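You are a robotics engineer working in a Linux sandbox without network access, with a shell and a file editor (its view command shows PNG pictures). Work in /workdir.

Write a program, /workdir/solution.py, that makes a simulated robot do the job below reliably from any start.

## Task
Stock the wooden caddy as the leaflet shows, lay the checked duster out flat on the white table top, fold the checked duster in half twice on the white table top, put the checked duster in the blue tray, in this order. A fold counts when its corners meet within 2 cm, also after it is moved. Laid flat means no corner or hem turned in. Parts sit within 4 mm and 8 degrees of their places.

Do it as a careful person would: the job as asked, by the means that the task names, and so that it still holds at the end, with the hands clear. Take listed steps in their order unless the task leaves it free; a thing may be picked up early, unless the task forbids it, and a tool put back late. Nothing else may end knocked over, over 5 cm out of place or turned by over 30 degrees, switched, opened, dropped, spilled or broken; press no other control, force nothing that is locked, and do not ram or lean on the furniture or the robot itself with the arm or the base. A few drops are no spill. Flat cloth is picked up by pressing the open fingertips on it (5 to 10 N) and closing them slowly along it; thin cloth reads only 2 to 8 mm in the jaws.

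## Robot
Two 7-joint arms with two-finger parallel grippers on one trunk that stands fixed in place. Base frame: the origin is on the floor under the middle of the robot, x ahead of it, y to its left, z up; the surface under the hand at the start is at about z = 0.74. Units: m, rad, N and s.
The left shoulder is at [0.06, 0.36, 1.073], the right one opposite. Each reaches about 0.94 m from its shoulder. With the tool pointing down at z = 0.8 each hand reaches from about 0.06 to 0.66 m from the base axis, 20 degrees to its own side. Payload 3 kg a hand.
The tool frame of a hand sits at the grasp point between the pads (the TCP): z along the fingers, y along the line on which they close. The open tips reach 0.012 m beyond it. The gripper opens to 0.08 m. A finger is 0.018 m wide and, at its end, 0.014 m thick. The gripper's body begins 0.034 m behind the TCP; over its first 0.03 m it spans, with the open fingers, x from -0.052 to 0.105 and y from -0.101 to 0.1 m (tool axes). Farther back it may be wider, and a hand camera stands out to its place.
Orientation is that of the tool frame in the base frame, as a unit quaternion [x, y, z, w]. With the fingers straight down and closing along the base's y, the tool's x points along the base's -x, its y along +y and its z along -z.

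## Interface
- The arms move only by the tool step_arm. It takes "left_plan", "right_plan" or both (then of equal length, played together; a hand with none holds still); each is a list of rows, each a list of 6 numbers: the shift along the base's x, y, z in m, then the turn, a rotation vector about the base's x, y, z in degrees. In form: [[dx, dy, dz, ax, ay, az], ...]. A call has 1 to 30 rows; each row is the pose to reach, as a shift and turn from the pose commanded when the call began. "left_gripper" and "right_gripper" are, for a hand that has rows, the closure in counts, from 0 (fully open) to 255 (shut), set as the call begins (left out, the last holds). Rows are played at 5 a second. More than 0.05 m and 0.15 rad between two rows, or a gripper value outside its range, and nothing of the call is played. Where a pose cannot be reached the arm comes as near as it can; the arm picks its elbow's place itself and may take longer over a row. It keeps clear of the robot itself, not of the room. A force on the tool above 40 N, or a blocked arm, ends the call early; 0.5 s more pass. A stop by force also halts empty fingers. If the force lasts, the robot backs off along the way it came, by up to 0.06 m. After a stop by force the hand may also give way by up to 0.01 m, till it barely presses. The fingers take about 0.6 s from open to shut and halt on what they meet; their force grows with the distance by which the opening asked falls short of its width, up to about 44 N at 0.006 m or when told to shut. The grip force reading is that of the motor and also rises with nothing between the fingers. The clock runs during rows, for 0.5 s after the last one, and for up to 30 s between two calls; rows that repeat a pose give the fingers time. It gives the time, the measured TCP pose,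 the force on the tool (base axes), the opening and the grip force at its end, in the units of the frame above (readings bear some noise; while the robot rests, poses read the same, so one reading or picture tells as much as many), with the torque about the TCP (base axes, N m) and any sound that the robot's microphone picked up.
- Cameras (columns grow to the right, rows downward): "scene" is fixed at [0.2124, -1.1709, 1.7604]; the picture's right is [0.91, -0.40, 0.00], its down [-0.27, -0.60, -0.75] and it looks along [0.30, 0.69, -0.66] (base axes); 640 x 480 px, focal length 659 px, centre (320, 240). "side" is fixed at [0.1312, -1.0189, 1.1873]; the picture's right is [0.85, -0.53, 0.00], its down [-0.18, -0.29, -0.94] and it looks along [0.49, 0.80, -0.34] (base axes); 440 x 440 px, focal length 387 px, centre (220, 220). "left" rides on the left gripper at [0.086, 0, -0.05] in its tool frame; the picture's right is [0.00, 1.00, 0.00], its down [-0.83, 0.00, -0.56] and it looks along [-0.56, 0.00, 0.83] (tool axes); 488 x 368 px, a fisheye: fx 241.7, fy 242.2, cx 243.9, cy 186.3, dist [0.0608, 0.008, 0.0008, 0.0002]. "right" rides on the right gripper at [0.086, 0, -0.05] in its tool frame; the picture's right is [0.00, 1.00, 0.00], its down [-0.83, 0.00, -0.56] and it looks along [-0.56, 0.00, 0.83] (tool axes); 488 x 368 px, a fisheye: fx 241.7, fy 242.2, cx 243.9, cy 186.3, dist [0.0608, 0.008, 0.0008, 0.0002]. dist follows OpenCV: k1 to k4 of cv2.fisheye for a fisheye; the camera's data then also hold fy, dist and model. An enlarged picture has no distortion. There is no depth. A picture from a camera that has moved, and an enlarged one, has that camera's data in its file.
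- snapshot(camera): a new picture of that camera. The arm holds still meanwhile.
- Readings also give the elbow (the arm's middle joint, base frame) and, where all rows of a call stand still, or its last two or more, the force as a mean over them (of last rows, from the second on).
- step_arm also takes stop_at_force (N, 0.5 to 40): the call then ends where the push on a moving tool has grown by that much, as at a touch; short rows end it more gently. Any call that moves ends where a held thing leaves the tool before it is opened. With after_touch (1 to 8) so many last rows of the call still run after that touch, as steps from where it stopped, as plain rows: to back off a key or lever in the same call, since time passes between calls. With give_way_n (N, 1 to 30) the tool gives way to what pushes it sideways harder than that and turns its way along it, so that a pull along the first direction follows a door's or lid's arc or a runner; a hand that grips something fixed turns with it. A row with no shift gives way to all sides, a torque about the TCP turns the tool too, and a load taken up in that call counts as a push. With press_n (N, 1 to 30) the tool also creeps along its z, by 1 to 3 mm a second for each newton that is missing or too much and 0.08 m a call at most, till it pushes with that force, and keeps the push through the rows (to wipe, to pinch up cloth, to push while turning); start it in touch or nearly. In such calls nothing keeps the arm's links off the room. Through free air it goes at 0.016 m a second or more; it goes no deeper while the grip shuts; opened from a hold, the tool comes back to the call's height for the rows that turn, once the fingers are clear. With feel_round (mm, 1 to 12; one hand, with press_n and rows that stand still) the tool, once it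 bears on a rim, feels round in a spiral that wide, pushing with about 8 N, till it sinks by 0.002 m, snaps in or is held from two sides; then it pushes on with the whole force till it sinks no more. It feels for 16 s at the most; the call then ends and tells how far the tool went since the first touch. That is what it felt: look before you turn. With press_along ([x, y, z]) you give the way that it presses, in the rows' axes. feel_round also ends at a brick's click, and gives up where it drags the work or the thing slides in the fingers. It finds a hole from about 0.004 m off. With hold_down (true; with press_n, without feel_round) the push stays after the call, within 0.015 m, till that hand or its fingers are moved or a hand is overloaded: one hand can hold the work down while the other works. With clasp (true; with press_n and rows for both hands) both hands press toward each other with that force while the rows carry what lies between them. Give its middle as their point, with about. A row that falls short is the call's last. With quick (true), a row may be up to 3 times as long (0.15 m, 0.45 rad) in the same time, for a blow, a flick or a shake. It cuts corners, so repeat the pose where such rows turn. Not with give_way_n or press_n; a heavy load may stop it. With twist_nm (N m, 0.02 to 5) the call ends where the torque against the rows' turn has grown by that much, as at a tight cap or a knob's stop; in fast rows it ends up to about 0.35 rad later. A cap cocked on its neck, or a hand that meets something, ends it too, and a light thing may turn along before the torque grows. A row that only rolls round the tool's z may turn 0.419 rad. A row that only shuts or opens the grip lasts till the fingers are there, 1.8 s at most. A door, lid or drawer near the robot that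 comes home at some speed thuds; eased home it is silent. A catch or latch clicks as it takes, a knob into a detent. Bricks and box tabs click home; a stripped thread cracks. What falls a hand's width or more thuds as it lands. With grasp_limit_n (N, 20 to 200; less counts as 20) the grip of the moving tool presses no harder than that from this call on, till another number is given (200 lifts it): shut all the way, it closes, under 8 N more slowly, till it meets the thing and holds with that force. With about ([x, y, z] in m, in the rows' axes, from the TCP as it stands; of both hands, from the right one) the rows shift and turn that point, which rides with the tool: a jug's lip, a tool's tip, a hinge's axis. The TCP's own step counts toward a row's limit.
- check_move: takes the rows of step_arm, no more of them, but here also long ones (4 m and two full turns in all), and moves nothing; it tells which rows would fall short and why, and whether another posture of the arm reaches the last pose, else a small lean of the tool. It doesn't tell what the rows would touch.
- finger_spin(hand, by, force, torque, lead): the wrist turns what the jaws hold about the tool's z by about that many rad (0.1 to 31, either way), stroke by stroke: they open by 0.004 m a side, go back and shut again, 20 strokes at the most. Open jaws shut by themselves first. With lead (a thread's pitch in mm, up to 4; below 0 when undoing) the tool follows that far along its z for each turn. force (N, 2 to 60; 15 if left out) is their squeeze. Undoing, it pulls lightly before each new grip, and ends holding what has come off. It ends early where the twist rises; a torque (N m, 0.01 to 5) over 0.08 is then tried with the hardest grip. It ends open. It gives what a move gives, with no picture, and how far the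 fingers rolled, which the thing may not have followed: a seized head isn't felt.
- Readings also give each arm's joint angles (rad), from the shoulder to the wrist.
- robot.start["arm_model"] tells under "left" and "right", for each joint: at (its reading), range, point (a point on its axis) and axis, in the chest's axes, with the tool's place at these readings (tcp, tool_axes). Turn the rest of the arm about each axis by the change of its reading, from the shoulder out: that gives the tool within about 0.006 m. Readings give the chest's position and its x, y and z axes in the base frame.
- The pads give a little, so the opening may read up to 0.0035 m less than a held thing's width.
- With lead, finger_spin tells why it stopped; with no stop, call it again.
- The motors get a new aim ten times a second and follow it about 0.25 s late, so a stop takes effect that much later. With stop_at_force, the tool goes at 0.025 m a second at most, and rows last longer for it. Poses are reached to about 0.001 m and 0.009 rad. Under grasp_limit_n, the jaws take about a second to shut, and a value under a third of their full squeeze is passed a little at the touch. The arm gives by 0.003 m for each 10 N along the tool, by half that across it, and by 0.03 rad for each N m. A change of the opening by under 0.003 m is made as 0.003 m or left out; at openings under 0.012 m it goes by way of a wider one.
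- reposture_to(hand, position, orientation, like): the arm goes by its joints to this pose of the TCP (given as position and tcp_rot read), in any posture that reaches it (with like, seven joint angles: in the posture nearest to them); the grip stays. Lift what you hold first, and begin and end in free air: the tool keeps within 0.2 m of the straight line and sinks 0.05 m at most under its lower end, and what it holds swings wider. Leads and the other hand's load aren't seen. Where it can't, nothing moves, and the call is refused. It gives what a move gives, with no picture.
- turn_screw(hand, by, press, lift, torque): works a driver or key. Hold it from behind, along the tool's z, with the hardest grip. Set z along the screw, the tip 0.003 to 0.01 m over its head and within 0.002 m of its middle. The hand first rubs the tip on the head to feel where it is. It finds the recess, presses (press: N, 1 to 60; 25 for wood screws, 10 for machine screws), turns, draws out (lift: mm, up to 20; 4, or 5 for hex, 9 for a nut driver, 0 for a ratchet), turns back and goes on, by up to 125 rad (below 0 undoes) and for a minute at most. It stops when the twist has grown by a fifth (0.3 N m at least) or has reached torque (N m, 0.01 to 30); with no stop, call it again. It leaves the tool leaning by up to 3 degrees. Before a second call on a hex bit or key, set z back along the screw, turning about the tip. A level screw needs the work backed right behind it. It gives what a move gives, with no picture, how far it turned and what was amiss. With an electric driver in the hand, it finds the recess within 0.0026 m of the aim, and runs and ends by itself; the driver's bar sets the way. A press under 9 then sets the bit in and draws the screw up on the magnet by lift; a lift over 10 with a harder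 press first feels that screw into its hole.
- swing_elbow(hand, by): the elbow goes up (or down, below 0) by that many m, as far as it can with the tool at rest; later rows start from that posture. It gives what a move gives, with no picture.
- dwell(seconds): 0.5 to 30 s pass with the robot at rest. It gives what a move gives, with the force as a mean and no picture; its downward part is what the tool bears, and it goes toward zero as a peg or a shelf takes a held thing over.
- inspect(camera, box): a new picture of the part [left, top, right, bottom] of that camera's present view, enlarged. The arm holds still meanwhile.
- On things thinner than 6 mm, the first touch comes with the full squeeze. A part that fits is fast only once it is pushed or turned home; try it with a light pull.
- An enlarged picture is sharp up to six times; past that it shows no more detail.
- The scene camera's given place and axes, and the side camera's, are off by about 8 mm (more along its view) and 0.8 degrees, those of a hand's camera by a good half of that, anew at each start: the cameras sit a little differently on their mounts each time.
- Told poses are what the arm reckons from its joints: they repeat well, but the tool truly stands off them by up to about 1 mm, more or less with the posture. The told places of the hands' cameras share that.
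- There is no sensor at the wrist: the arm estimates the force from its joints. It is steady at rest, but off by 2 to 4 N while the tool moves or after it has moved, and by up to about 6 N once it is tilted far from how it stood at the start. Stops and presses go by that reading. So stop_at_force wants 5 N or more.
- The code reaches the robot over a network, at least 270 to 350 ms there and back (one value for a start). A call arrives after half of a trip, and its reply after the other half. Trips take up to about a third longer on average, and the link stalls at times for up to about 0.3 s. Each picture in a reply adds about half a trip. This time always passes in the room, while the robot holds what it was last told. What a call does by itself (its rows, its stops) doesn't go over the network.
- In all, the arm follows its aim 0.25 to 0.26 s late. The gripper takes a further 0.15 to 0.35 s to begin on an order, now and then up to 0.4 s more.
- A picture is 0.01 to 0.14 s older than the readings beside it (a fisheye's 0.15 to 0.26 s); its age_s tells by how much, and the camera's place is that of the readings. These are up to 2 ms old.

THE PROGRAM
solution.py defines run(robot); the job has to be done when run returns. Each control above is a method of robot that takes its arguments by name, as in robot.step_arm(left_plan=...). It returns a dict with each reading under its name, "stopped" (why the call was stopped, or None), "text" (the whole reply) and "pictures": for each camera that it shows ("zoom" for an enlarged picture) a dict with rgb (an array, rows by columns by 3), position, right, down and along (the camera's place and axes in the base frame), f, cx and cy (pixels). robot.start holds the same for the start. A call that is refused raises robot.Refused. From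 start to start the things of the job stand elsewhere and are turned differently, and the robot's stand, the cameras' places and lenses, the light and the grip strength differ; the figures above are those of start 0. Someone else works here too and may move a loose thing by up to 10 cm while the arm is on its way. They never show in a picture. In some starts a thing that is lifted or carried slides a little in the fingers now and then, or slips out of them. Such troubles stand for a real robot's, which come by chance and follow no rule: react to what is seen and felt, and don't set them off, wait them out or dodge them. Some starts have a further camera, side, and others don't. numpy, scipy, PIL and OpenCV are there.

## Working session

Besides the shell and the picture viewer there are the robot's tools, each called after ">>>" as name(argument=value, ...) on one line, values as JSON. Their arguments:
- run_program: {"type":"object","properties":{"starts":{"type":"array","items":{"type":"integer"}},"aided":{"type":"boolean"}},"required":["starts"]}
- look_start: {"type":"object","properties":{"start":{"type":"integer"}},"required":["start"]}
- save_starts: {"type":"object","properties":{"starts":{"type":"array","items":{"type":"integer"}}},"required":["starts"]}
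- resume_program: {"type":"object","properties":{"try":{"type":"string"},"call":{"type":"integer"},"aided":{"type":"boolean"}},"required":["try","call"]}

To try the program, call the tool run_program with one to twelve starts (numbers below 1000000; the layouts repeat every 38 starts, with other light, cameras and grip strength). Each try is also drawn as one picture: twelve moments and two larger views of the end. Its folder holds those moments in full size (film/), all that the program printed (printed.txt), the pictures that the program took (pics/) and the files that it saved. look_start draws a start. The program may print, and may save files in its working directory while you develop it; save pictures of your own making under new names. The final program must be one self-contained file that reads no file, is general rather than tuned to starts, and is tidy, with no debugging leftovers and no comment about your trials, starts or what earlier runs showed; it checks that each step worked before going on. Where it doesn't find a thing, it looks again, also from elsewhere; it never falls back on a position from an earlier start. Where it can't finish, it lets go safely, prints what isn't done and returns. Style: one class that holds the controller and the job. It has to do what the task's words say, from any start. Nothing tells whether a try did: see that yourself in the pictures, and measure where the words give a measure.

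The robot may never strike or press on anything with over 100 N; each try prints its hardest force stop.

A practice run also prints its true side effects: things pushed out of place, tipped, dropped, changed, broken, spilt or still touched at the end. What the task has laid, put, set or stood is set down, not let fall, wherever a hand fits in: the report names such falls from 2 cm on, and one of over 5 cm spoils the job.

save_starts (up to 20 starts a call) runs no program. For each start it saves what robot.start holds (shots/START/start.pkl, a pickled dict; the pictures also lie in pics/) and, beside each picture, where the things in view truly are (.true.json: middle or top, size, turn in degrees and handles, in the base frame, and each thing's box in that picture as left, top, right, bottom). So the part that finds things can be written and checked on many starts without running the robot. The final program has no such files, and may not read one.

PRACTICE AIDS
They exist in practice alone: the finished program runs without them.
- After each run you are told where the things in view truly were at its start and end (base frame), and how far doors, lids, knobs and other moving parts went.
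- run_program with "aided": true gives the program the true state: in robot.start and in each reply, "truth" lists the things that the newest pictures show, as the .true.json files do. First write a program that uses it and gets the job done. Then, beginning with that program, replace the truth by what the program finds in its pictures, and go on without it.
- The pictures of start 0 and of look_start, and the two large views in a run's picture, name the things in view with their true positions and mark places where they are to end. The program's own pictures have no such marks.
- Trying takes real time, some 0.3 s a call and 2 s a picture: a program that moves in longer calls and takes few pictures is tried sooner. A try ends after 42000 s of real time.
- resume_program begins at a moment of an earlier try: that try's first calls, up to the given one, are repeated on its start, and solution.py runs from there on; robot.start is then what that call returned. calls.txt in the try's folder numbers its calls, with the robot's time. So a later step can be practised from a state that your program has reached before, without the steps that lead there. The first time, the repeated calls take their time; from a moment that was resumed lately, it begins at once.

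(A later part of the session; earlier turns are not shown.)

```bash
cd /workdir && cat src/c_control.py
```

```text
class Job:
    """The controller of the two arms, and the job that it does.

    A step that cannot go on raises RuntimeError; its caller tries again or gives up.
    """

    def __init__(self, robot):
        self.robot = robot
        self.readings = dict(robot.start)
        self.arms = {hand: self.arm_model(hand) for hand in HANDS}
        self.aim = {hand: self.pose(hand) for hand in HANDS}
        self.mount = {hand: np.eye(4) for hand in HANDS}
        self.rest, self.gains, self.saved = {}, {}, {}
        self.table = self.tray = self.leaflet = self.caddy = self.duster = self.duster_view = None
        self.loose, self.seated, self.heap = [], [], []
        self.load = {hand: np.empty((0, 4)) for hand in HANDS}

    # ------------------------------------------------------------ readings and moves

    def pose(self, hand):
        """The measured pose of a hand."""
        return rigid(Rotation.from_quat(self.readings[hand + "_tcp_rot"]).as_matrix(),
                     self.readings[hand + "_position"])

    def joints(self, hand):
        """The measured joint angles of an arm."""
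        return np.array(self.readings[hand + "_joint angles"], float)

    def opening(self, hand):
        """The measured gap between a hand's pads."""
        return float(self.readings[hand + "_gripper_width"])

    def order(self, control, **arguments):
        """Call one of the robot's controls and keep its readings."""
        try:
            reply = getattr(self.robot, control)(**arguments)
        except self.robot.Refused as refusal:
            raise RuntimeError(f"{control} was refused: {refusal}") from refusal
        self.readings.update(reply)
        return reply

    def move(self, paths, step=0.04, settle=0, opening=None, **options):
        """Take hands along straight lines through their waypoints, in step.

        Returns whether a touch ended the move. Without options that ask for
        touch, a stop or a missed goal raises RuntimeError.
        """
        rows = subdivide({hand: np.array([[self.aim[hand], *path, *path[-1:] * settle]])
                          for hand, path in paths.items()}, step, 0.14)
        for first in range(1, next(iter(rows.values())).shape[1], 30):
            arguments = dict(options)
            for hand in paths:
                poses, start = rows[hand][0, first:first + 30], self.aim[hand]
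                arguments[hand + "_plan"] = np.hstack([poses[:, :3, 3] - start[:3, 3],
                                                       np.degrees(turn_between(start, poses))]).tolist()
                if opening is not None:
                    arguments[hand + "_gripper"] = int(round(255 * (1 - opening / FULL_OPEN)))
            reply = self.order("step_arm", **arguments)
            short = "out of reach" in reply["text"]
            for hand in paths:
                strayed = reply["stopped"] or short or "press_n" in options
                self.aim[hand] = self.pose(hand) if strayed else rows[hand][0, first:first + 30][-1]
            if short or (reply["stopped"] and not {"stop_at_force", "press_n"} & set(options)):
                raise RuntimeError(reply["stopped"] or "a pose was out of reach")
            if reply["stopped"]:
                return True
        return False

    def set_jaws(self, hands, opening, **options):
        """Open or shut the jaws of hands that stay where they are. Returns whether a touch cut that short."""
        return self.move({hand: [self.aim[hand]] for hand in hands}, opening=opening, **options)

    def route(self, hand, postures, goal):
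        """The room on, and the stations of, an arm's best way to the joint angles goal from the arms' postures."""
        start, other = postures[hand], postures[OTHER[hand]]
        if np.abs(goal - start).max() < 0.02:
            return 1.0, []
        ends = np.array([start, goal])
        routes = [[]]
        for rise in (0.07, 0.16):
            raised = np.array([shifted(pose, rise) for pose in self.flange(hand, ends)])
            above = self.solve(hand, ends, raised, 8)[0]
            routes += [[above[0]], [above[1]], [above[0], above[1]]]
        if hand in self.rest:
            routes += [[self.rest[hand]], [above[0], self.rest[hand], above[1]]]
        rooms = [self.route_room(hand, [start, *route, goal], other) for route in routes]
        chosen = next(route for route, room in zip(routes, rooms) if room >= min(0.025, max(rooms) - 0.002))
        return max(rooms) - min(0.002, self.route_room(hand, [start, start], other) - 0.002), [*chosen, goal]

    def stations(self, orders):
        """The way through free air by the first roomy one of orders, all lists of (hand, joint angles), or None."""
        best, most = None, 0.0
        for order in orders:
            postures, stations, least = {hand: self.joints(hand) for hand in HANDS}, [], 1.0
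            for hand, goal in order:
                room, route = self.route(hand, postures, goal)
                postures[hand], least = goal, min(least, room)
                stations += [(hand, posture) for posture in route]
            if least >= most:
                best, most = stations, least + 0.003
            if most > 0.02:
                break
        return best

    def travel(self, *orders):
        """Take the arms through free air by one of orders. Where they are hemmed in, they draw back first."""
        for _ in range(3):
            stations = self.stations(orders)
            if stations is not None:
                try:
                    for hand, posture in stations:
                        self.reposture(hand, posture)
                    return
                except RuntimeError as trouble:
                    if not isinstance(trouble.__cause__, self.robot.Refused):
                        raise
            self.draw_back()
        raise RuntimeError("the arms have no free way")

    def draw_back(self):
        """Raise the hands over the things on the table and take them a little toward where they wait."""
        paths = {}
        for hand, posture in self.rest.items():
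            way, up = (self.flange(hand, posture[None])[0] - self.aim[hand])[:2, 3], max(CARRY_Z - self.aim[hand][2, 3], 0)
            paths[hand] = [shifted(self.aim[hand], up), shifted(self.aim[hand], up + 0.02, min(length(way), 0.08) * unit(way))]
        if paths:
            self.move(paths)

    def reposture(self, hand, posture):
        """Turn an arm's joints evenly to a posture, in two legs if the tool would swing wide."""
        joints = np.linspace(self.joints(hand), posture, 13)
        poses = self.flange(hand, joints)
        tips = poses[:, :3, 3]
        if (min(tips[[0, -1], 2]) - tips[:, 2].min() > 0.035
                or length(tips - np.linspace(tips[0], tips[-1], 13)).max() > 0.15):
            self.reposture(hand, joints[6])
        reply = self.order("reposture_to", hand=hand, position=tips[-1].tolist(), like=posture.tolist(),
                           orientation=Rotation.from_matrix(poses[-1, :3, :3]).as_quat().tolist())
        self.aim[hand] = self.pose(hand) if reply["stopped"] else poses[-1]
        if reply["stopped"]:
            raise RuntimeError(reply["stopped"])

    def park(self, hand):
        """Draw an arm back to its own side, clear of the work."""
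        if hand not in self.rest:
            shoulder, side = self.arms[hand]["points"][0, :2], SIDE[hand]
            choices = [(abs(swing - 0.6) + 4 * reach,
                        [tool_pose(at_height(shoulder + reach * heading(side * swing), TABLE_Z + 0.3), side * swing)])
                       for swing in np.arange(-0.6, 0.9, 0.15) for reach in (0.33, 0.39)]
            found = self.plan({hand: choices}, margin=0.04)
            if found is None:
                raise RuntimeError(f"the {hand} arm has no place to wait")
            self.rest[hand] = found[hand]["posture"]
        self.travel([(hand, self.rest[hand])])

    # ------------------------------------------------------------ arm model and planning

    def arm_model(self, hand):
        """The joints of an arm in the base frame, and balls that fill its links."""
        told = self.robot.start["arm_model"][hand]
        chest = rigid(np.transpose(self.robot.start["chest axes"]), self.robot.start["chest position"])
        points, axes = transform(chest, told["point"]), unit(np.array(told["axis"]) @ chest[:3, :3].T)
        tool = chest @ rigid(Rotation.from_matrix(np.transpose(told["tool_axes"])).as_matrix(), told["tcp"])
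        upper = unit(points[2] - points[1])
        fore = axes[4] * np.sign(axes[4] @ (points[4] - points[3]))
        inward, fingers = -SIDE[hand] * axes[5], tool[:3, 2]
        hub = tool[:3, 3] + fingers * ((points[5] - tool[:3, 3]) @ fingers)
        balls = [(2, points[1] + along * upper, 0.06) for along in (0.12, 0.22)]
        balls += [(3, points[3] + across * axes[3], 0.057) for across in (-0.06, 0.0, 0.06)]
        balls += [(4, points[4] - back * fore + across * inward, radius) for back, across, radius in (
            (0.29, 0.0, 0.06), (0.22, 0.0, 0.06), (0.17, 0.045, 0.05), (0.12, 0.075, 0.038),
            (0.07, 0.085, 0.038), (0.0, 0.08, 0.052), (0.0, 0.04, 0.05), (0.0, -0.005, 0.05))]
        balls += [(5, hub + along * fingers, 0.047) for along in (-0.035, 0.0, 0.04, 0.075)]
        low, high = np.transpose(told["range"])
        return {"zero": np.array(told["at"]), "low": low + 0.04, "high": high - 0.04, "points": points, "axes": axes,
                "tool": tool, "links": np.array([ball[0] for ball in balls]),
                "balls": np.array([[*ball[1], ball[2]] for ball in balls])}

    @staticmethod
    def gripper_balls(opening):
        """Balls (x, y, z, radius in the tool frame) that fill the gripper; the fingers come first."""
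        fingers = [(0.0, side * (opening / 2 + out), z, radius)
                   for out, z, radius in ((0.007, 0.004, 0.0085), (0.008, -0.008, 0.009),
                                          (0.013, -0.02, 0.01), (0.016, -0.032, 0.012)) for side in (-1, 1)]
        body = [(0.0, y, -0.057, 0.023) for y in np.linspace(-0.081, 0.081, 9)]
        body += [(0.0, y, -0.09, 0.026) for y in np.linspace(-0.078, 0.078, 5)]
        fittings = [(-0.034, 0.0, -0.064, 0.024), (0.089, 0.0, -0.067, 0.021), (0.056, 0.0, -0.087, 0.014),
                    (-0.048, 0.048, -0.135, 0.026), (-0.048, -0.048, -0.135, 0.026)]
        return np.array(fingers + body + fittings)

    def link_frames(self, hand, joints):
        """How each link has moved from the model's posture, for rows of joint angles."""
        arm = self.arms[hand]
        turns = (joints - arm["zero"])[..., None] * arm["axes"]
        frames = np.zeros((len(joints), 7, 4, 4))
        frames[..., :3, :3] = Rotation.from_rotvec(turns.reshape(-1, 3)).as_matrix().reshape(-1, 7, 3, 3)
        frames[..., :3, 3] = arm["points"] - np.einsum("nkij,kj->nki", frames[..., :3, :3], arm["points"])
        frames[..., 3, 3] = 1
        for k in range(1, 7):
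            frames[:, k] = frames[:, k - 1] @ frames[:, k]
        return frames

    def flange(self, hand, joints):
        """The tool poses for rows of joint angles."""
        return self.link_frames(hand, joints)[:, 6] @ self.arms[hand]["tool"]

    def body(self, hand, joints, opening, laden=False):
        """Centres (per row of joint angles) and radii of the balls of gripper, arm and, if laden, what it holds."""
        arm, gripper = self.arms[hand], self.gripper_balls(opening)
        gripper = np.vstack([gripper, self.load[hand]]) if laden else gripper
        centres = np.vstack([transform(arm["tool"], gripper[:, :3]), arm["balls"][:, :3]])
        frames = self.link_frames(hand, joints)[:, np.r_[np.full(len(gripper), 6), arm["links"]], :3]
        return (np.einsum("nkij,kj->nki", frames[..., :3], centres) + frames[..., 3],
                np.r_[gripper[:, 3], arm["balls"][:, 3]])

    def solve(self, hand, joints, goals, rounds):
        """Move rows of joint angles by the least change toward poses; also tells which get there."""
        arm = self.arms[hand]
        for remaining in range(rounds, -1, -1):
            frames = self.link_frames(hand, joints)
            tools = frames[:, 6] @ arm["tool"]
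            error = np.hstack([goals[:, :3, 3] - tools[:, :3, 3], 0.3 * turn_between(tools, goals)])
            if remaining == 0 or np.abs(error).max() < 1e-5:
                break
            axes = np.einsum("nkij,kj->nki", frames[..., :3, :3], arm["axes"])
            points = np.einsum("nkij,kj->nki", frames[..., :3, :3], arm["points"]) + frames[..., :3, 3]
            rates = np.concatenate([np.cross(axes, tools[:, None, :3, 3] - points), 0.3 * axes], 2)
            normal = rates.transpose(0, 2, 1) @ rates + 1e-4 * np.eye(6)
            change = (rates @ np.linalg.solve(normal, error[..., None]))[..., 0]
            change /= np.maximum(np.abs(change).max(1, keepdims=True) / 0.5, 1)
            joints = np.clip(joints + change, arm["low"], arm["high"])
        wrist = frames[:, 4, :3, :3] @ arm["points"][4] + frames[:, 4, :3, 3]
        return joints, (length(error) < 0.001) & (length(wrist - arm["points"][0]) < 0.711)

    def obstacles(self, without=None):
        """All that the arms must keep off but the table top; without is a part to leave out."""
        found = [block([*to_base(self.table, way * (TABLE_HALF + WALL_GAP + 2)), self.table[2]], (2, 2), 3.0)
                 for way in np.eye(2)]
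        if self.leaflet is None:
            found.append(block([*to_base(self.table, [0.22, 0]), self.table[2]], (0.12, TABLE_HALF[1]),
                               TABLE_Z + LEAFLET_HEIGHT))
        for share in np.linspace(0, 1, 8, endpoint=False) if self.leaflet is not None else ():
            front = share * LEAFLET_SETBACK
            found.append(block([*to_base(self.leaflet, [(front + LEAFLET_DEPTH) / 2, 0]), self.leaflet[2]],
                               ((LEAFLET_DEPTH - front) / 2, LEAFLET_HALF_WIDTH),
                               TABLE_Z + (share + 0.125) * LEAFLET_HEIGHT))
        for way in np.vstack([np.eye(2), -np.eye(2)]) if self.tray is not None else ():
            found.append(block([*to_base(self.tray, way * (TRAY_HALF - 0.002)), self.tray[2]],
                               np.where(way, 0.002, TRAY_HALF), TABLE_Z + TRAY_HEIGHT))
        return found + self.caddy_obstacles(without)

    def room(self, centres, radii, obstacles):
        """How far rows of balls keep from obstacles, from the robot's stand and, the fingers apart, from the table."""
        tops = gap([block(self.table, TABLE_HALF, TABLE_Z), block((0, 0, 0), STAND_HALF, TABLE_Z + 0.01)], centres) - radii
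        columns = [block([*arm["points"][0, :2], 0], (0, 0), arm["points"][0, 2] - 0.1, COLUMN_RADIUS)
                   for arm in self.arms.values()]
        return np.minimum((gap([*obstacles, *columns], centres) - radii).min(-1), tops[..., 8:].min(-1))

    @staticmethod
    def room_between(first, second):
        """How far two arms, each given as centres and radii, keep apart beyond what the robot demands."""
        distance = length(first[0][..., :, None, :] - second[0][..., None, :, :])
        return (distance - first[1][:, None] - second[1]).min((-1, -2)) - 0.025

    def route_room(self, hand, postures, other):
        """The least room on an arm's way by the joints through postures, the other arm being in a posture."""
        joints = np.vstack([np.linspace(start, end, 24) for start, end in zip(postures, postures[1:])])
        centres, radii = body = self.body(hand, joints, self.opening(hand), laden=True)
        return min(self.room(*body, self.obstacles()).min(), (centres[..., 2] - radii).min() - TABLE_Z,
                   self.room_between(body, self.body(OTHER[hand], other[None], FULL_OPEN)).min())

    def trace(self, hand, paths, elbows):
        """The joint angles along finely cut paths, and which of the paths the arm can follow."""
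        side, first = SIDE[hand], paths[:, 0]
        toward = bearing(first[:, :2, 3] - 0.2 * first[:, :2, 2] - self.arms[hand]["points"][0, :2])
        roll = side * (bearing(first[:, :2, 1] - leftward(first[:, :2, 0])) - np.pi / 2 - toward)
        middle = (self.arms[hand]["low"][6] + self.arms[hand]["high"][6]) / 2
        joints = np.tile([0.0, 0.4, 0.0, 1.9, 0.0, 0.9, 0.0], (len(paths), 1))
        joints[:, 0], joints[:, 2] = -side * toward - 0.8 * elbows, elbows
        joints[:, 6] = middle + wrap(roll - middle)
        joints, able = self.solve(hand, joints, first, 14)
        course = np.repeat(joints[:, None], paths.shape[1], 1)
        for k in range(1, paths.shape[1]):
            live = np.flatnonzero(able)
            if len(live):
                course[live, k], able[live] = self.solve(hand, course[live, k - 1], paths[live, k], 3)
        return course, able

    def plan(self, choices, opening=FULL_OPEN, margin=0.01, obstacles=None):
        """The cheapest of each hand's (cost, waypoints) choices that the arms can follow together.

        Gives, per hand, the choice's index, path, cost and starting posture, or None.
        """
        obstacles = self.obstacles() if obstacles is None else obstacles
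        fine = subdivide({hand: np.array([path for _, path in options]) for hand, options in choices.items()},
                         0.06, 0.35)
        ranked = {}
        for hand, options in choices.items():
            index, elbows = np.tile(np.arange(len(options)), 3), np.repeat([0.0, -0.7, 0.7], len(options))
            course, able = self.trace(hand, fine[hand][index], elbows)
            if not able.any():
                return None
            course, index, elbows = course[able], index[able], elbows[able]
            centres, radii = self.body(hand, course.reshape(-1, 7), opening)
            centres = centres.reshape(*course.shape[:2], -1, 3)
            room = self.room(centres, radii, obstacles).min(1)
            cost = (np.array([options[i][0] for i in index]) + 0.2 * np.abs(elbows)
                    + 40 * np.maximum(margin + 0.012 - room, 0) + 0.02 * length(course[:, 0] - self.joints(hand)))
            ranked[hand] = [{"index": index[i], "path": options[index[i]][1], "cost": cost[i],
                             "posture": course[i, 0], "body": (centres[i], radii)}
                            for i in np.argsort(cost) if room[i] >= margin][:40]
        for picks in sorted(itertools.product(*ranked.values()), key=lambda ps: sum(p["cost"] for p in ps)):
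            bodies = [pick["body"] for pick in picks]
            idle = OTHER[next(iter(choices))]
            if len(picks) == 1:
                bodies.append(self.body(idle, self.rest.get(idle, self.joints(idle))[None], FULL_OPEN))
            if self.room_between(*[(c[:1], r) for c, r in bodies]).min() > 0.005 \
                    and self.room_between(*bodies).min() > 0.005:
                return dict(zip(choices, picks))
        return None

    @staticmethod
    def cost_of(plan):
        """What a plan costs in all."""
        return sum(way["cost"] for way in plan.values())

    def cheapest(self, plans):
        """The cheapest of plans, of which some may be None."""
        best = min(filter(None, plans), key=self.cost_of, default=None)
        if best is None:
            raise RuntimeError("no hand can get there")
        return best

    def take_up(self, plan):
        """Bring the arms to the start of a plan; an arm that has no part in it waits aside."""
        for hand in HANDS:
            if hand not in plan:
                self.park(hand)
        orders = list(itertools.permutations([(hand, way["posture"]) for hand, way in plan.items()]))
        self.travel(*orders, *([(order[-1][0], self.rest[order[-1][0]]), *order] for order in orders))
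```

```bash
cd /workdir && cat src/h_cloth.py
```

```text
    # ------------------------------------------------------------ handling cloth

    def free_room(self, points, overhang=0.0):
        """How far points lie from the things on the table and from its edge, which they may pass by overhang."""
        raster = level_grid(self.table, 0.85, 0.005, TABLE_Z)[..., :2]
        things = [block(self.tray, TRAY_HALF, TABLE_Z), *self.obstacles()]
        room = np.min([(TABLE_HALF + overhang - np.abs(to_local(self.table, raster))).min(-1),
                       *(side_gap(thing, raster) for thing in things)], 0)
        cells = np.moveaxis((points - raster[0, 0]) / 0.005, -1, 0)[::-1]
        return ndimage.map_coordinates(room, cells, order=1, cval=-1)

    def work_spot(self):
        """The middle of the room for the duster: before the robot, but well off the caddy."""
        along = min(to_local(self.table, [0.55, 0.0])[1], to_local(self.table, self.caddy)[1] - 0.42)
        return to_base(self.table, [-0.18, along])

    def reaching(self, hand, position, yaw, lean):
        """A tool pose that leans toward yaw by lean, tilted outward or inward as far as the arm needs."""
        shoulder = self.arms[hand]["points"][0]
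        for tilt in np.arange(0.0, 0.9, 0.06) * np.sign(length(position[:2] - shoulder[:2]) - 0.45):
            pose = tool_pose(position, yaw, lean * heading(yaw) + tilt * unit(position[:2] - shoulder[:2]))
            hub, fingers = transform(pose, [0, 0, -0.207]) - shoulder, pose[:3, 2]
            if 0.23 < length(hub - 0.088 * unit(hub - fingers * (hub @ fingers))) < 0.695:
                break
        return pose

    def plan_pinches(self, tracks, opening, leaning=np.inf, pressed=(0,)):
        """Plan for hands to come down on the first place of their tracks, follow them and rise from the last.

        A track's rows are x, y, yaw and z; the jaws close across the yaw. A hand may lean in the first rows.
        In the pressed rows its fingertips are level, and its arm is stretched far enough to press gently.
        """
        choices = {}
        for hand, track in tracks.items():
            if (length(track[list(pressed), :2] - self.arms[hand]["points"][0, :2]) < PRESS_REACH).any():
                return None
            choices[hand] = []
            for flip, lean in grid([0.0, np.pi], [0.0, 0.2, -0.2, 0.4, -0.4, 0.6]):
                path = [self.reaching(hand, row[[0, 1, 3]], row[2] + flip, lean * (k < leaning)) for k, row in enumerate(track)]
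                for k in pressed:
                    path[k] = tool_pose(track[k, [0, 1, 3]], track[k, 2] + flip, lean * heading(track[k, 2] + flip))
                choices[hand].append((2 * abs(lean) + 20 * abs(path[0][2, 1]),
                                      [shifted(path[0], HOVER), *path, shifted(path[-1], HOVER)]))
        return self.plan(choices, opening, 0.005)

    def follow(self, plan, first, last, step, **options):
        """Take the hands through a stretch of their planned paths."""
        return self.move({hand: way["path"][first:last] for hand, way in plan.items()}, step, **options)

    def nudge(self, shifts, step=0.01, **options):
        """Shift hands, each by its own level vector and, if a third number is given, upward."""
        return self.move({hand: [shifted(self.aim[hand], sum(shift[2:]), shift)] for hand, shift in shifts.items()},
                         step, **options)

    def bear_down(self, hands, press, opening=None, shifts=None):
        """Press the fingertips on the cloth, and work the jaws along it or slide them by shifts. The push stays."""
        push = {"press_n": press, "press_along": [0, 0, -1]}
        self.nudge(dict.fromkeys(hands, (0, 0)), settle=4, **push)
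        if shifts is not None:
            self.nudge(shifts, **push)
        elif self.set_jaws(hands, opening, grasp_limit_n=200, **push):
            self.set_jaws(hands, opening)
        self.note_action()

    def ease_off(self, hands, press):
        """Take the push off the fingertips."""
        self.nudge(dict.fromkeys(hands, (0, 0, 0.005 + GIVE * press)), 0.02, settle=2)
        self.aim.update({hand: self.pose(hand) for hand in hands})

    def come_down(self, plan, opening):
        """Bring the open fingers down to the first place of a plan."""
        self.take_up(plan)
        self.move({hand: [way["path"][0], *(shifted(way["path"][1], up) for up in (0.014, 0.005, 0.0))]
                   for hand, way in plan.items()}, 0.025, opening=opening)

    def pinch(self, plan, opening, press):
        """Pinch up cloth where a plan comes down."""
        self.come_down(plan, opening)
        self.bear_down(plan, press, 0.0)
        self.ease_off(plan, press)
        self.check_hold(plan)

    def check_hold(self, hands):
        """Make sure that hands have cloth in their jaws."""
        if min(map(self.opening, hands)) < THINNEST:
            raise RuntimeError("it is not in the fingers")

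    def unpinch(self, hands, opening, press):
        """Spread a pinch out again on what lies under it, and rise."""
        self.bear_down(hands, press, opening)
        self.ease_off(hands, press)
        self.withdraw(hands)

    def withdraw(self, hands):
        """Raise hands off the cloth, and a little apart if they are two."""
        middle = np.mean([self.aim[hand][:2, 3] for hand in hands], 0)
        self.move({hand: [shifted(self.aim[hand], 0.7 * HOVER),
                          shifted(self.aim[hand], HOVER, 0.025 * unit(self.aim[hand][:2, 3] - middle))] for hand in hands}, 0.025)

    def let_go(self, hands, opening):
        """Open the jaws and rise."""
        self.set_jaws(hands, opening)
        self.move({hand: [shifted(self.aim[hand], HOVER)] for hand in hands}, 0.025)

    def put_down(self):
        """After a mishap, bring what the hands still hold well over the table, lower it and let go."""
        hands = [hand for hand in HANDS if self.opening(hand) < 0.02 or self.aim[hand][2, 3] < CARRY_Z]
        if any(THINNEST < self.opening(hand) < 0.02 for hand in hands):
            spots = np.array([self.aim[hand][:3, 3] for hand in hands])
            inward = max(0.2 - TABLE_HALF[0] - to_local(self.table, spots)[:, 0].max(), 0) * heading(self.table[2])
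            low = PINCH_Z + 0.03 if self.free_room(spots[:, :2] + inward, 0.2).min() > 0.1 else CARRY_Z
            sink = max(spots[:, 2].min() - low, -0.01)
            with suppress(RuntimeError):
                self.move({hand: [shifted(self.aim[hand], 0.01), *(shifted(self.aim[hand], up, inward) for up in (0.01, -sink))]
                           for hand in hands}, 0.025)
        for hand in hands:
            with suppress(RuntimeError):
                self.let_go([hand], TIP_SPAN)

    def lay_track(self, hold, end, hang, kind, heights):
        """Rows of x, y, yaw and z along which cloth is lifted at hold and drawn out flat to end.

        Either its tail is set on the table, or all of it is lowered before the table and drawn "in" over the edge.
        heights tell how far it rises straight up, how high it is drawn along and how high that ends.
        """
        rise, low, last = heights
        if kind == "in":
            edge = to_local(self.table, end)[0] + TABLE_HALF[0]
            slope = [(edge + 0.05, hang + 0.015), (edge + 0.05, low + 0.02), (edge, low), (0.05, low)]
        else:
            slope = [(hang + DRAG, hang + 0.015), (0.6 * hang + 0.7 * DRAG, 0.7 * hang), (0.13, 0.11), (0.06, 0.05)]
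        aloft = hold + (to_base(end, [-slope[0][0], 0.0, end[2]]) - hold) * [[0.0] * 3, [0.25, 0.25, 0.6], [0.6, 0.6, 1.0]]
        return np.array([*([*place, PINCH_Z + up + 0.015] for place, up in zip(aloft, (rise, (rise + 2 * hang) / 3, hang))),
                         *([*to_base(end, [-back, 0.0, end[2]]), PINCH_Z + up] for back, up in (*slope, (0.005, low), (0.0, last)))])

    def lay_ends(self, grip, hang, width, kind):
        """The places to which a grip may draw cloth, and how ill each suits for room and reach.

        It is drawn "in" over the table's edge, "out" till its leading hem has passed the edge, or just "on" the table.
        """
        depth, spares, yaws = {"in": (hang + EDGE_GAP, np.arange(-0.03, 0.14, 0.01), [0]),
                               "out": (-0.02, np.arange(-0.04, 0.001, 0.01), [180]),
                               "on": (0.04, np.arange(0.0, 0.5, 0.02), range(-180, 180, 10))}[kind]
        ends = self.on_table(depth + spares - TABLE_HALF[0], np.arange(-0.6, 0.6, 0.02), np.radians(yaws))
        room = self.free_room(to_base(ends[:, None], grid(np.linspace(-hang - DRAG, 0.03, 8), np.linspace(-0.5, 0.5, 7) * width)),
                              kind != "on").reshape(-1, 8, 7)
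        costs = 2 * np.exp(-room[:, 1:].min((1, 2)) / 0.025) + 3 * length(to_base(ends, [-0.45 * hang, 0.0]) - self.work_spot())
        spares = to_local(self.table, ends)[:, 0] + TABLE_HALF[0] - depth
        costs += np.exp(-room.min((1, 2)) / 0.03) * (kind != "in") + np.maximum(5 * spares, -15 * spares) * (kind != "on")
        for (hand, pinch), (back, least, most) in itertools.product(grip.items(), (
                (0.0, 0.25, 0.815), (hang - INSET, PRESS_REACH + 0.03, 0.9), (hang + DRAG, 0.25, 0.9))):
            arm = to_base(ends, pinch[:2] - [back, 0]) - self.arms[hand]["points"][0, :2]
            costs += 30 * ((length(arm) - 0.7).clip(0) ** 2 + (least - length(arm)).clip(0) + (length(arm) > most))
            if len(grip) == 2:
                askew = wrap(ends[:, 2] + bearing(pinch[:2]) - bearing(arm))
                costs += 100 * (0.12 + 0.2 * back - SIDE[hand] * 2 * length(pinch[:2]) * askew).clip(0) ** 2
        return ends, costs

    def plan_lay(self, grips, hang, width, opening, heights):
        """Plan to lift cloth and draw it out flat where there is most room. Gives the cost, the plan and its end.

        grips are the (hold, grip, kinds) to choose from: the hold (x, y, yaw, z) faces the way the cloth is to be
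        drawn, the grip gives each hand's pinch (x, y, yaw) in its frame, and kinds tells what each kind of lay costs.
        """
        options = []
        for hold, grip, kinds in grips:
            start = self.plan_pinches(tracks_of(grip, hold[None]), opening)
            for kind in kinds if start else ():
                ends, costs = self.lay_ends(grip, hang, width, kind)
                facing = bearing(grip["left"][:2]) - np.pi / 2 if len(grip) == 2 else -hold[2]
                turns = wrap(ends[:, 2] + facing) - wrap(hold[2] + facing)
                costs += kinds[kind] + 0.15 * np.abs(turns) + self.cost_of(start)
                for _ in range(6 if kind == "on" else 3):
                    best = costs.argmin()
                    end = np.r_[ends[best, :2], hold[2] + turns[best]]
                    tracks = tracks_of(grip, np.vstack([hold, self.lay_track(hold[:3], end, hang, kind, heights)]))
                    options += [(costs[best], end, tracks, np.inf, kind), (costs[best] + 2, end, tracks, 3, kind)]
                    costs[length(ends[:, :2] - ends[best, :2]) + 0.15 * np.abs(turns - turns[best]) < 0.055] = np.inf
        for cost, end, tracks, leaning, kind in sorted(options, key=lambda option: option[0])[:20]:
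            plan = cost < 25 and self.plan_pinches(tracks, opening, leaning)
            if plan:
                print("  lay", round(cost, 2), *tracks, end, kind, leaning, round(self.cost_of(plan), 1))
                return cost, plan, end
        raise RuntimeError("the hands cannot lay it out")
```

```bash
cd /workdir && cat src/i_flat.py src/j_fold.py src/k_run.py
```

```text
    # ------------------------------------------------------------ laying the duster flat

    def trail(self, tips):
        """Lift the duster by one tip, so that it untwists, and trail it out on the table. Gives where the tip lies."""
        grips = [(np.array([*to_base(tip[:3], [-0.04, 0.0, tip[2]]), PINCH_Z + 0.01]), {hand: np.zeros(3)}, {"on": 0.7 * rank})
                 for rank, tip in enumerate(tips[:3]) for hand in HANDS]
        _, plan, end = self.plan_lay(grips, LONGEST_HANG, 0.14, TIP_SPAN, (LONGEST_HANG, 0.05, 0.02))
        print("  act tr")
        self.pinch(plan, TIP_SPAN, 8)
        self.follow(plan, 2, 6, 0.03, settle=6)
        self.follow(plan, 6, -1, 0.025)
        self.duster = to_base(end, [-0.2, 0.0])
        self.let_go(plan, TIP_SPAN)

    def plan_spread(self, hold):
        """Plan to lay the duster out from a hold. A whole hem is let go beyond the edge, where it cannot turn in."""
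        grips = []
        for way, back in itertools.product((1, -1), (False, True)):
            place, grip = self.ridge_grip(*hold.spots[::way])
            if back:
                place[2], grip = wrap(place[2] + np.pi), {hand: -pinch for hand, pinch in grip.items()}
            grips.append((place, grip, {"out": 0.0, "in": 5.0, "on": 7.0} if hold.whole else {"in": 0.0, "on": 2.0}))
        width = max(length(hold.spots[0] - hold.spots[1]) + 2 * INSET, 2 * DUSTER_HALF[1])
        return self.plan_lay(grips, hold.hang, width, TIP_SPAN, (0.08, 0.04, 0.012))

    def pull_taut(self, plan, station):
        """Draw the hands apart till the cloth between them is taut, and widen the rest of their plan to match."""
        across = unit(self.aim["left"][:2, 3] - self.aim["right"][:2, 3])
        shifts = {}
        for hand in HANDS:
            arm = self.aim[hand][:2, 3] - self.arms[hand]["points"][0, :2]
            shifts[hand] = 0.06 * SIDE[hand] * across
            shifts[hand] *= length(arm + shifts[hand]) < max(0.72, length(arm) + 0.005)
        if self.nudge(shifts, 0.005, stop_at_force=5):
            self.nudge({hand: -0.006 * SIDE[hand] * across for hand in HANDS})
        self.check_hold(HANDS)
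        print("  taut %.3f" % length(self.aim["left"][:2, 3] - self.aim["right"][:2, 3]))
        for hand, way in plan.items():
            way["path"] = [shifted(pose, 0.0, (self.aim[hand] - way["path"][station])[:2, 3]) for pose in way["path"]]

    def spread(self, hold, plan, end):
        """Lift the duster with both hands as planned, pull it taut between them and draw it out on the table."""
        print("  act %s%.1f" % ("W" if hold.whole else "H", hold.merit), end)
        self.pinch(plan, self.hem_span if hold.merit > 1.45 else TIP_SPAN, 8)
        self.follow(plan, 2, 6, 0.03, settle=2)
        self.pull_taut(plan, 5)
        self.note_hang()
        self.follow(plan, 6, -3, 0.02)
        self.follow(plan, -3, -1, 0.01)
        self.duster = to_base(end, [-hold.hang / 2, 0.0])
        self.let_go(plan, TIP_SPAN)

    def plan_slide(self, outline):
        """If the duster hangs open over the table's edge, a plan to press on its far corners and slide it in."""
        depths, widths = (to_local(self.table, outline) + [TABLE_HALF[0], 0.0]).T
        for back in (0.06, 0.1, 0.14) if depths.min() < 0.006 and depths.max() > 0.18 else ():
            across = widths[np.abs(depths.max() - back - depths) < 0.02]
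            if np.ptp(across) > 0.29:
                tracks, full = [], 2 * DUSTER_HALF[int(np.ptp(across) > 0.34)]
                for side in (1, -1):
                    along = (across.min() + across.max()) / 2 + side * max(np.ptp(across) / 2 - 0.045, 0.125)
                    shift = np.clip(full + EDGE_GAP - depths[np.abs(widths - along) < 0.02].max(), 0.02, 0.1)
                    rows = np.array([[0.0, 0.0, 0.0], [shift, 0.004 * side, 0.0]]) + [depths.max() - back - TABLE_HALF[0], along, self.table[2]]
                    tracks.append(np.c_[to_base(self.table, rows), [PINCH_Z + 0.008] * 2])
                plan = self.plan_pinches(dict(zip(HANDS, tracks)), SLIDE_SPAN, pressed=(0, 1))
                if plan:
                    return plan
        return None

    def slide(self, plan):
        """Press the fingertips on the duster and slide it as planned."""
        print("  act sl")
        self.come_down(plan, SLIDE_SPAN)
        self.bear_down(plan, 8, shifts={hand: (way["path"][2] - way["path"][1])[:2, 3] for hand, way in plan.items()})
        self.ease_off(plan, 8)
        self.withdraw(plan)

    def open_up(self, outline, marks, held):
        """Lift the duster and lay it down more open. What hung free the last time is better than the spots held."""
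        def stale(spots):
            return sum(length(spots - spot).min() < 0.07 for spot in held)

        best, most = None, 0.3
        holds = [hold._replace(merit=hold.merit - 0.16 * stale(hold.spots) ** 2) for hold in holds_of(outline, marks, self.table)]
        print("  holds", *["%.2f%s" % (hold.merit, "W" * int(hold.whole)) for hold in holds])
        for hold in sorted(holds, key=lambda hold: -hold.merit):
            if hold.merit > most + 0.1:
                with suppress(RuntimeError):
                    cost, *how = self.plan_spread(hold)
                    if hold.merit - 0.08 * cost > most:
                        best, most = (hold, *how), hold.merit - 0.08 * cost
        if best is not None:
            self.spread(*best)
        else:
            self.trail(sorted(tips_of(outline), key=lambda tip: tip[3] + stale(tip[:2]) - 10 * length(tip[:2] - self.duster)))

    def lay_flat(self):
        """Open the duster up till it lies flat. Gives its corners."""
        held = []
        for attempt in range(self.rounds):
            outline = self.see_duster()
            marks, inward = hem_marks(self.duster_view, outline), self.plan_slide(outline)
            if not inward and lies_flat(outline, marks, 0.0005 * max(attempt - 8, 0)):
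                print("  flat True")
                return corners_of(outline, DUSTER_HALF)
            try:
                if inward:
                    self.slide(inward)
                else:
                    self.open_up(outline, marks, held)
            except RuntimeError as trouble:
                print(f"Trouble in laying the duster out: {trouble}")
                self.put_down()
            held = [pose[:2, 3] for pose in self.aim.values() if pose[2, 3] < CARRY_Z + HOVER and not inward]
        raise RuntimeError("it would not lie flat")
    # ------------------------------------------------------------ folding

    @staticmethod
    def ridge_grip(left, right, skew=0.0):
        """The hold and the grip of two hands that pinch up one ridge at two spots, their jaws turned by skew."""
        ahead = unit(leftward(right - left))
        return (np.array([*(left + right) / 2, bearing(ahead), PINCH_Z + 0.007]),
                {hand: np.array([0.0, SIDE[hand] * length(left - right) / 2, np.pi / 2 + skew * SIDE[hand]]) for hand in HANDS})

    def fold(self, corners, half, insets, weight):
        """Lift a sheet by the line that halves its first side, and draw it up over the table's edge, folded.

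        half gives the half sides that it is to have then, insets how far inside its near and its far edge it is
        pinched. Gives its corners, as they are seen.
        """
        width, hang = 2 * half
        for skew, extra in ((0.0, 0), (0.25, 0), (-0.25, 3), (0.35, -3)):
            corners = np.roll(corners, 2 * to_local(self.table, corners).reshape(2, 2, 2)[..., 0].sum(1).argmin(), 0)
            near, far = halving_line(corners, weight)
            spots = [near + insets[0] * unit(far - near), far - insets[1] * unit(far - near)]
            grips = [(*self.ridge_grip(*spots[::way], skew), {"in": 0.0}) for way in (1, -1)]
            _, plan, end = self.plan_lay(grips, hang, width, self.span, (hang, 0.012, 0.012))
            self.note_fold("start", plan)
            self.pinch(plan, self.span, self.press + extra)
            self.note_fold("pinch", plan)
            if max(map(self.opening, HANDS)) < 0.0085:
                break
            self.unpinch(plan, self.span, self.press)
            corners = corners_of(self.see_duster(), half[::-1] * [2, 1])
        else:
            raise RuntimeError("the jaws would not shut on it")
        self.follow(plan, 2, 6, 0.02, settle=4)
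        self.note_fold("hang", plan)
        self.check_hold(plan)
        self.follow(plan, 6, -1, 0.015)
        self.note_fold("lay", plan)
        self.duster = to_base(end, [-hang / 2, 0.0])
        self.set_jaws(plan, 0.024)
        for shift in ((0, 0, 0.006), 0.05 * heading(end[2])):
            self.nudge(dict.fromkeys(plan, shift))
        self.withdraw(plan)
        self.note_fold("end", plan)
        return self.see_folded(half)

    def see_folded(self, half):
        """The corners of the folded duster. Its size must be what layers that meet give it."""
        corners = corners_of(self.see_duster(), half)
        excess = length(corners - np.roll(corners, -1, 0)) - np.tile(2 * half, 2)
        print("  excess", excess * 1000)
        if np.abs(excess).max() > 0.03:
            raise RuntimeError("its corners do not meet")
        return corners

    # ------------------------------------------------------------ the tray

    def plan_drag(self, goal):
        """Plan to take the tray by one of its walls and draw it to a place."""
        start, self.tray = self.tray, None
        rows = np.array([[*place, TABLE_Z + TRAY_HEIGHT - 0.008]
                         for place in (start, (*goal[:2], start[2] + wrap(2 * (goal[2] - start[2])) / 2))])
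        plans = [self.plan_pinches(tracks_of({hand: np.array([*heading(way) * (TRAY_HALF - 0.002), way + np.pi / 2])},
                                             rows), 0.04, pressed=())
                 for hand in HANDS for way in np.arange(0, 4, 1 + within(start, TRAY_HALF, self.duster)) * np.pi / 2]
        self.tray = start
        return self.cheapest(plans)

    def see_tray(self):
        """Find the tray anew, from close by or, failing that, over the whole table."""
        view = self.look_at(self.tray, 0.36, slant=0.15)
        if not (view is not None and self.find_tray([view]) or self.find_tray(self.survey())):
            raise RuntimeError("the tray was not found")

    def drag_tray(self, goal):
        """Draw the tray over the table to a place, and see that it stands there."""
        for _ in range(4):
            if length(self.tray[:2] - goal[:2]) < 0.015 and abs(wrap(2 * (self.tray[2] - goal[2]))) < 0.2:
                return
            plan = self.plan_drag(goal)
            self.take_up(plan)
            self.move({hand: [way["path"][0], shifted(way["path"][1], 0.03)] for hand, way in plan.items()}, opening=0.04)
            if not self.follow(plan, 1, 2, 0.005, stop_at_force=8):
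                self.set_jaws(plan, 0.0, grasp_limit_n=200)
                self.follow(plan, 2, 3, 0.02)
                self.tray = goal
            self.let_go(plan, 0.04)
            self.see_tray()
        raise RuntimeError("the tray would not go to its place")

    def plan_stow(self, corners, tray):
        """Plan to pinch the folded duster behind its last fold and draw it in over the near rim of a tray."""
        right, left = max((corners[:2], corners[2:]), key=lambda side: side.sum(0) @ heading(self.table[2]))
        yaw = bearing(leftward(right - left))
        edge = to_base([*left, yaw], [0.0, to_local([*left, yaw], corners.mean(0))[1], yaw])
        hold, grip = self.ridge_grip(*to_base(edge, [[-0.05, way * (DUSTER_HALF[0] / 2 - 0.022)] for way in (1, -1)]))
        yaw += wrap(2 * (tray[2] - yaw)) / 2
        wall = to_base([*tray[:2], yaw], [-TRAY_HALF[0], 0.0, yaw])
        rows = [[*to_base(place, [ahead, 0.0, place[2]]), PINCH_Z + up] for place, ahead, up in (
            (hold, 0.0, 0.007), (hold, -0.018, 0.05), (hold, -0.03, 0.116), (wall, -0.04, 0.116), (wall, -0.04, 0.071),
            (wall, 0.0, 0.066), (wall, 0.04, 0.04), (wall, 0.09, 0.03), (wall, 0.19, 0.028), (wall, 0.172, 0.011))]
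        now, self.tray = self.tray, tray
        plan = self.plan_pinches(tracks_of(grip, np.array(rows)), STACK_SPAN, pressed=(0, -1))
        self.tray = now
        return plan

    def stow(self, corners, home):
        """Put the folded duster in the tray: at its home if both hands get there, else beside the duster."""
        along = to_local(self.table, corners)[:, 1].min() - TRAY_HALF[1]
        for place in [home, *self.on_table([-0.19, -0.15], along - np.array([0.03, 0.06]), [0.0, -0.2, -0.4])]:
            if side_gap(block(place, TRAY_HALF, 0), along_sides(corners)).min() > 0.02 and self.plan_stow(corners, place):
                break
        else:
            raise RuntimeError("the hands cannot reach into the tray")
        self.drag_tray(place)
        plan = self.cheapest([self.plan_stow(self.see_folded(DUSTER_HALF / 2), self.tray)])
        self.pinch(plan, STACK_SPAN, 12)
        self.follow(plan, 2, 6, 0.02, settle=2)
        self.check_hold(plan)
        self.follow(plan, 6, -2, 0.015)
        self.follow(plan, -2, -1, 0.008)
        self.duster = self.tray[:2]
        self.unpinch(plan, STACK_SPAN, 12)
        if not within(self.tray, TRAY_HALF + 0.005, self.see_folded(DUSTER_HALF / 2)).all():
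            raise RuntimeError("it does not lie in the tray")

    # ------------------------------------------------------------ the job

    def stock_caddy(self):
        """Seat all the parts, in the leaflet's order."""
        self.get_bearings()
        for step in STOCK:
            try:
                self.stock_part(step)
            except RuntimeError as trouble:
                raise RuntimeError(f"the {step.colour} {step.shape.name}: {trouble}") from trouble

    def tidy_duster(self):
        """Make room, lay the duster flat, fold it twice and stow it. After a mishap it is laid flat anew."""
        self.duster, self.heap = self.duster if self.heap else self.work_spot(), []
        self.see_tray()
        self.home = self.tray
        self.drag_tray(self.on_table([-0.15], [-0.54], [0.0])[0])
        for _ in range(4):
            try:
                corners = self.lay_flat()
                print("STAGE flat")
                corners = self.fold(corners, DUSTER_HALF[::-1] / [1, 2], (0.02, 0.02), 0.0)
                print("STAGE fold1")
                corners = self.fold(corners, DUSTER_HALF / 2, (0.015, 0.036), 0.0)
                print("STAGE fold2")
                self.stow(corners, self.home)
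                print("STAGE stowed")
                break
            except RuntimeError as trouble:
                print(f"Trouble with the duster: {trouble}")
                self.put_down()
                self.see_duster()
                return
        self.drag_tray(self.home)
        self.see_folded(DUSTER_HALF / 2)
        for hand in HANDS:
            self.park(hand)
```

```bash
cd /workdir && cat dev/hook.py dev/f4.py; cat tools/build.sh; cat tools/hist.py
```

```text
import sys, time, pickle, traceback
def setup(robot):
    sys.stdout=open('log.txt','w',buffering=1); np.set_printoptions(precision=4,suppress=True,linewidth=200)
    job=Job(robot); job.t0=time.time(); job.ncall=0; job.truth={}
    order=job.order
    def logged(control,**a):
        r=order(control,**a); job.ncall+=1
        for t in r.get('truth') or []:
            o=job.truth.get(t['name']); job.truth[t['name']]=t
            if o and 'centre' in t and 'tape' not in t['name'] and length(np.subtract(o['centre'],t['centre']))>0.012 and max(o['centre'][2],t['centre'][2])<(0.8 if 'leaf' not in t['name'] else 2): print('  MOVED',t['name'],o['centre'],t['centre'],o.get('yaw'),t.get('yaw'),'tilt',t.get('tilt'))
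        if r.get('truth'): job.truths=r['truth']
        H=[h for h in HANDS if h+'_plan' in a or a.get('hand')==h]
        print('#%d %.1f/%.0f'%(job.ncall,job.readings['t'],time.time()-job.t0),control[:4],a.get('camera',''),*[f"{h[0]} n{len(a.get(h+'_plan',[]))} p{job.readings[h+'_position']} f{job.readings[h+'_contact_force']} w{job.opening(h)}" for h in H],
              'dq %.2f'%np.abs(job.joints(a['hand'])-a['like']).max() if 'like' in a else '',*[k for k in a if k in('press_n','stop_at_force','feel_round')],r.get('stopped') or '')
        return r
    job.order=logged
    def note_held(view,held,step):
        c=transform(view['tool']@held,[0,0,step.shape.height/2]); T=[t for t in getattr(job,'truths',[]) if step.shape.name in t['name'] and step.colour in t['name']]
        if T:
            t=min(T,key=lambda t:length(t['centre']-c)); d=(t['centre']-c)@(view['tool']@held)[:3,:3]
            if length(d)>0.003 or t['tilt']>3:
                print('  SLID',d*1000,t['tilt']); job.saved.setdefault('slid',[]).append((view,held,step[0],step[1][0],t))
    def note_trouble(step):
        job.order('snapshot',camera='scene')
        print('  TRUTH',[(t['centre'],t['tilt']) for t in getattr(job,'truths',[]) if step.shape.name in t['name'] and step.colour in t['name']])
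    def note_stray(views,step,spot):
        T=[t for t in getattr(job,'truths',[]) if step.shape.name in t['name'] and step.colour in t['name']]
        print('  STRAY TRUTH',[(t['centre'],t['tilt']) for t in T]); job.nstray=getattr(job,'nstray',0)+1
        dump('stray%d'%job.nstray,dict(views=views,step=STOCK.index(step),spot=spot,truth=T,state=state(job),wide=getattr(job,'wide',None)))
    spots=job.stray_spots
    def stray_spots(views,colour): job.wide=views; return spots(views,colour)
    job.stray_spots=stray_spots
    def note_duster(views,outline):
        job.ndust=getattr(job,'ndust',0)+1; d=job.truth.get('checked duster')
        if d: D=np.array(d['own_corners']); print('  DUSTER',job.ndust,D[:,:2].tolist(),'adj',np.round(length(D-np.roll(D,-1,0))*1000),d['top_z'],d['lies_open'])
        dump('dust%02d'%job.ndust,dict(views=[{k:v for k,v in w.items() if k!='whole'} for w in views],outline=outline,truth=d,state=state(job),call=job.ncall))
    def note_fold(tag,plan):
        if not job.truth: return
        if tag!='start': job.order('inspect',camera='right',box=[174,178,314,318])
        D=np.array(job.truth['checked duster']['own_corners']); l,r=[plan[h]['path'][1][:3,3] if tag=='start' else job.pose(h)[:3,3] for h in HANDS]
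        X=np.c_[to_local([*(l+r)[:2]/2,bearing(-leftward((l-r)[:2]))],D),D[:,2]-l[2]]*1000
        if tag=='start':
            job.pairs=sorted([(i,j%4) for i in range(4) for j in(i-1,i+1) if X[i,0]>0>X[j%4,0]],key=lambda p:X[p[0],1]); job.line='  FOLD s%d p%d'%(job.span*1000,job.press)
        job.line+=' | %s '%tag[0]+' '.join('%d,%d'%(length(X[j,::2])-length(X[i,::2]),X[j,1]-X[i,1]) for i,j in job.pairs)+(' w%d,%d'%tuple(round(1000*job.opening(h)) for h in HANDS) if tag=='pinch' else '')
        if tag=='end': print(job.line,'max %d'%(1000*spread(D)))
    job.note_fold=note_fold; job.span,job.press=0.07,10; job.rounds=10
    job.note_duster=note_duster; job.note_hang=job.note_action=lambda:None
    job.note_stray=note_stray; job.note_held=note_held; job.note_trouble=note_trouble
    return job
def pack(x):
    if isinstance(x,dict): return {k:(v.astype(np.float16) if k in('image','whole') else pack(v)) for k,v in x.items()}
    if isinstance(x,(list,tuple)): return [pack(v) for v in x]
    return x
def dump(name,x): pickle.dump(pack(x),open(name+'.pkl','wb'))
def state(j):
    d={k:getattr(j,k,None) for k in ('table','tray','leaflet','caddy','heap','duster','home','mount','gains','rest','arms')}
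    d['loose']=[(p.colour,p.shape.name,p.spot,p.axis) for p in j.loose]; d['seated']=[STOCK.index(p) for p in j.seated]; return d
def restore(j,d):
    SH={s.name:s for s in (SPOOL,POT,ROLL)}
    for k,v in d.items(): setattr(j,k,v)
    j.loose=[Part(c,SH[n],np.array(s),np.array(a)) for c,n,s,a in d['loose']]; j.seated=[STOCK[i] for i in d['seated']]
def resume(robot):
    import base64
    st=robot.start
    if 'left_position' not in st: st=dict(st,**robot.dwell(seconds=0.5))
    S=pickle.loads(base64.b64decode(STATES)); key=min(S,key=lambda k:np.abs(np.r_[st['left_position'],st['right_position']]-k).sum())
    Job.arm_model=lambda s,h:S[key]['arms'][h]
    class R:
        start=st
        def __getattr__(s,k): return getattr(robot,k)
    job=setup(R()); restore(job,S[key]); return job
def duster(job,cam='scene'):
    job.order('snapshot',camera=cam); d=job.truth['checked duster']; print('   duster',d['own_corners'],d['top_z'],d['lies_open']); return np.array(d['own_corners'])
def spread(C): return length(C[:,None]-C).max()
def layers(job,yaw,tag):
    job.order('snapshot',camera='scene'); d=job.truth['checked duster']; D=np.array(d['own_corners']); R=np.c_[to_local([*D.mean(0)[:2],yaw],D),D[:,2]-D[:,2].mean()]
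    print('  L',tag,np.round(R*1000).astype(int).tolist(),'adj',np.round(length(D-np.roll(D,-1,0))*1000),'max %.0f'%(1000*spread(D)),d['top_z'],d['lies_open']); return D
def watch(job,zoom=None):
    order=job.order
    def watched(control,**a):
        r=order(control,**a)
        if control=='step_arm':
            l,q=job.pose('left')[:3,3],job.pose('right')[:3,3]
            if zoom:
                for h in HANDS: order('inspect',camera=h,box=zoom)
            else: order('snapshot',camera='scene')
            d=job.truth['checked duster']; D=np.array(d['own_corners'])
            print('  W%d'%job.ncall,np.round(np.c_[to_local([*(l+q)[:2]/2,bearing(-leftward((l-q)[:2]))],D),D[:,2]-l[2]]*1000).astype(int).tolist(),d['top_z'],'z%.3f'%l[2],[job.opening(h) for h in HANDS])
        return r
    job.order=watched
def shot(job,size=0.25,cams=('scene',)):
    c=np.mean([job.pose(h)[:3,3] for h in HANDS if job.pose(h)[2,3]<1.0 or job.opening(h)<0.02] or [at_height(job.duster,0.8)],0)-[0,0,0.05]
    for cam in cams:
        if cam not in job.saved: job.saved[cam]=job.look(cam)
        v=job.saved[cam]; half=size*v['focal'][0]/length(c-v['frame'][:3,3])
        Job.order(job,'inspect',camera=cam,box=np.round(np.clip(project(v,c)+[[-half],[half]],0,v['image'].shape[1::-1])).astype(int).ravel().tolist())
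def film(job,size=0.22,cams=('scene',)):
    order=job.order
    def filmed(control,**a):
        r=order(control,**a)
        if control=='step_arm': shot(job,size,cams)
        return r
    job.order=filmed
def TC(job): return np.array(job.truth['checked duster']['own_corners'])
def ACW(job):
    D=TC(job)[:,:2]; return D if leftward(D[1]-D[0])@(D[2]-D[1])>0 else D[::-1]
def close(job,p,yaw,h=0.2,slant=0.8,r=0.1):
    v=job.look_at(np.array(p[:2]),h,slant=slant,yaw=yaw)
    if v is not None: job.enlarge(v,at_height(p[:2],TABLE_Z),r)
class Enough(Exception): pass
def run(robot):
    job=setup(robot); rng=np.random.default_rng(int(abs(robot.start['left_position'][0])*1e4)); job.hem_span=rng.choice([0.031,0.042]); print('HEMSPAN',job.hem_span)
    note=job.note_duster; job.rounds=30
    def counted(*a):
        note(*a)
        if job.ndust>=15 and not job.folding: raise Enough
    job.note_duster=counted; job.folding=False
    try:
        job.stock_caddy(); print('STAGE stocked',job.ncall); dump('stocked',state(job))
        job.heap=[]; job.see_tray(); job.home=job.tray; job.drag_tray(job.on_table([-0.15], [-0.54], [0.0])[0])
        for k in range(9):
            try:
                job.folding=False; C=job.lay_flat(); print('STAGE flat',job.ndust); job.folding=True
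                job.span,job.press=0.04,8
                C=job.fold(C, DUSTER_HALF[::-1] / [1, 2], (0.022, 0.022), 0.0)
                job.span,job.press=[(0.04,12),(0.072,12)][rng.integers(2)]
                C=job.fold(C, DUSTER_HALF / 2, (0.015, 0.036), 0.0)
            except RuntimeError as e: print('Trouble',e); job.put_down()
    except Enough: pass
    except Exception: traceback.print_exc(file=sys.stdout)
    dump('state',state(job))
#!/bin/bash
cd /workdir; cat src/[a-y]_*.py "$@" > solution.py; python3 -c "import ast;ast.parse(open('solution.py').read())"
import sys,re
for r in sys.argv[1:]:
    out=''; lays={}
    for l in open(r+'/log.txt'):
        if l.startswith('  DUSTER'): out+=' | %s:%d'%(l.split()[1],100*float(l.split()[-1]))
        elif l.startswith('  taut'): out+='/%s'%l.split()[1][2:4]
        elif l.startswith('  lay'): lays[re.search(r'\[.*\]',l)[0]]=l.split()[-3][:2]
        elif l.startswith('  flat True'): out+='F'
        elif l.startswith('  act'): m=re.search(r'\[.*\]',l); out+=' '+l.split()[1]+(lays.get(m[0],'?') if m else '')
        elif l.startswith('Trouble'): out+=' !'+('reach' if 'reach' in l else 'fing' if 'fingers' in l else 'force' if 'force' in l else l.split()[-1])
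        elif l.startswith('Traceback'): out+=' CRASH'
        elif l.startswith('  FOLD'): out+=' ['+l.split('| e')[-1].strip()+']'
        elif l.startswith('STAGE stowed') or l.startswith('STAGE home'): out+=' %s %.0f'%(l.split()[1],1000*float(l.split()[2]))
    print(r[5:],out)
```

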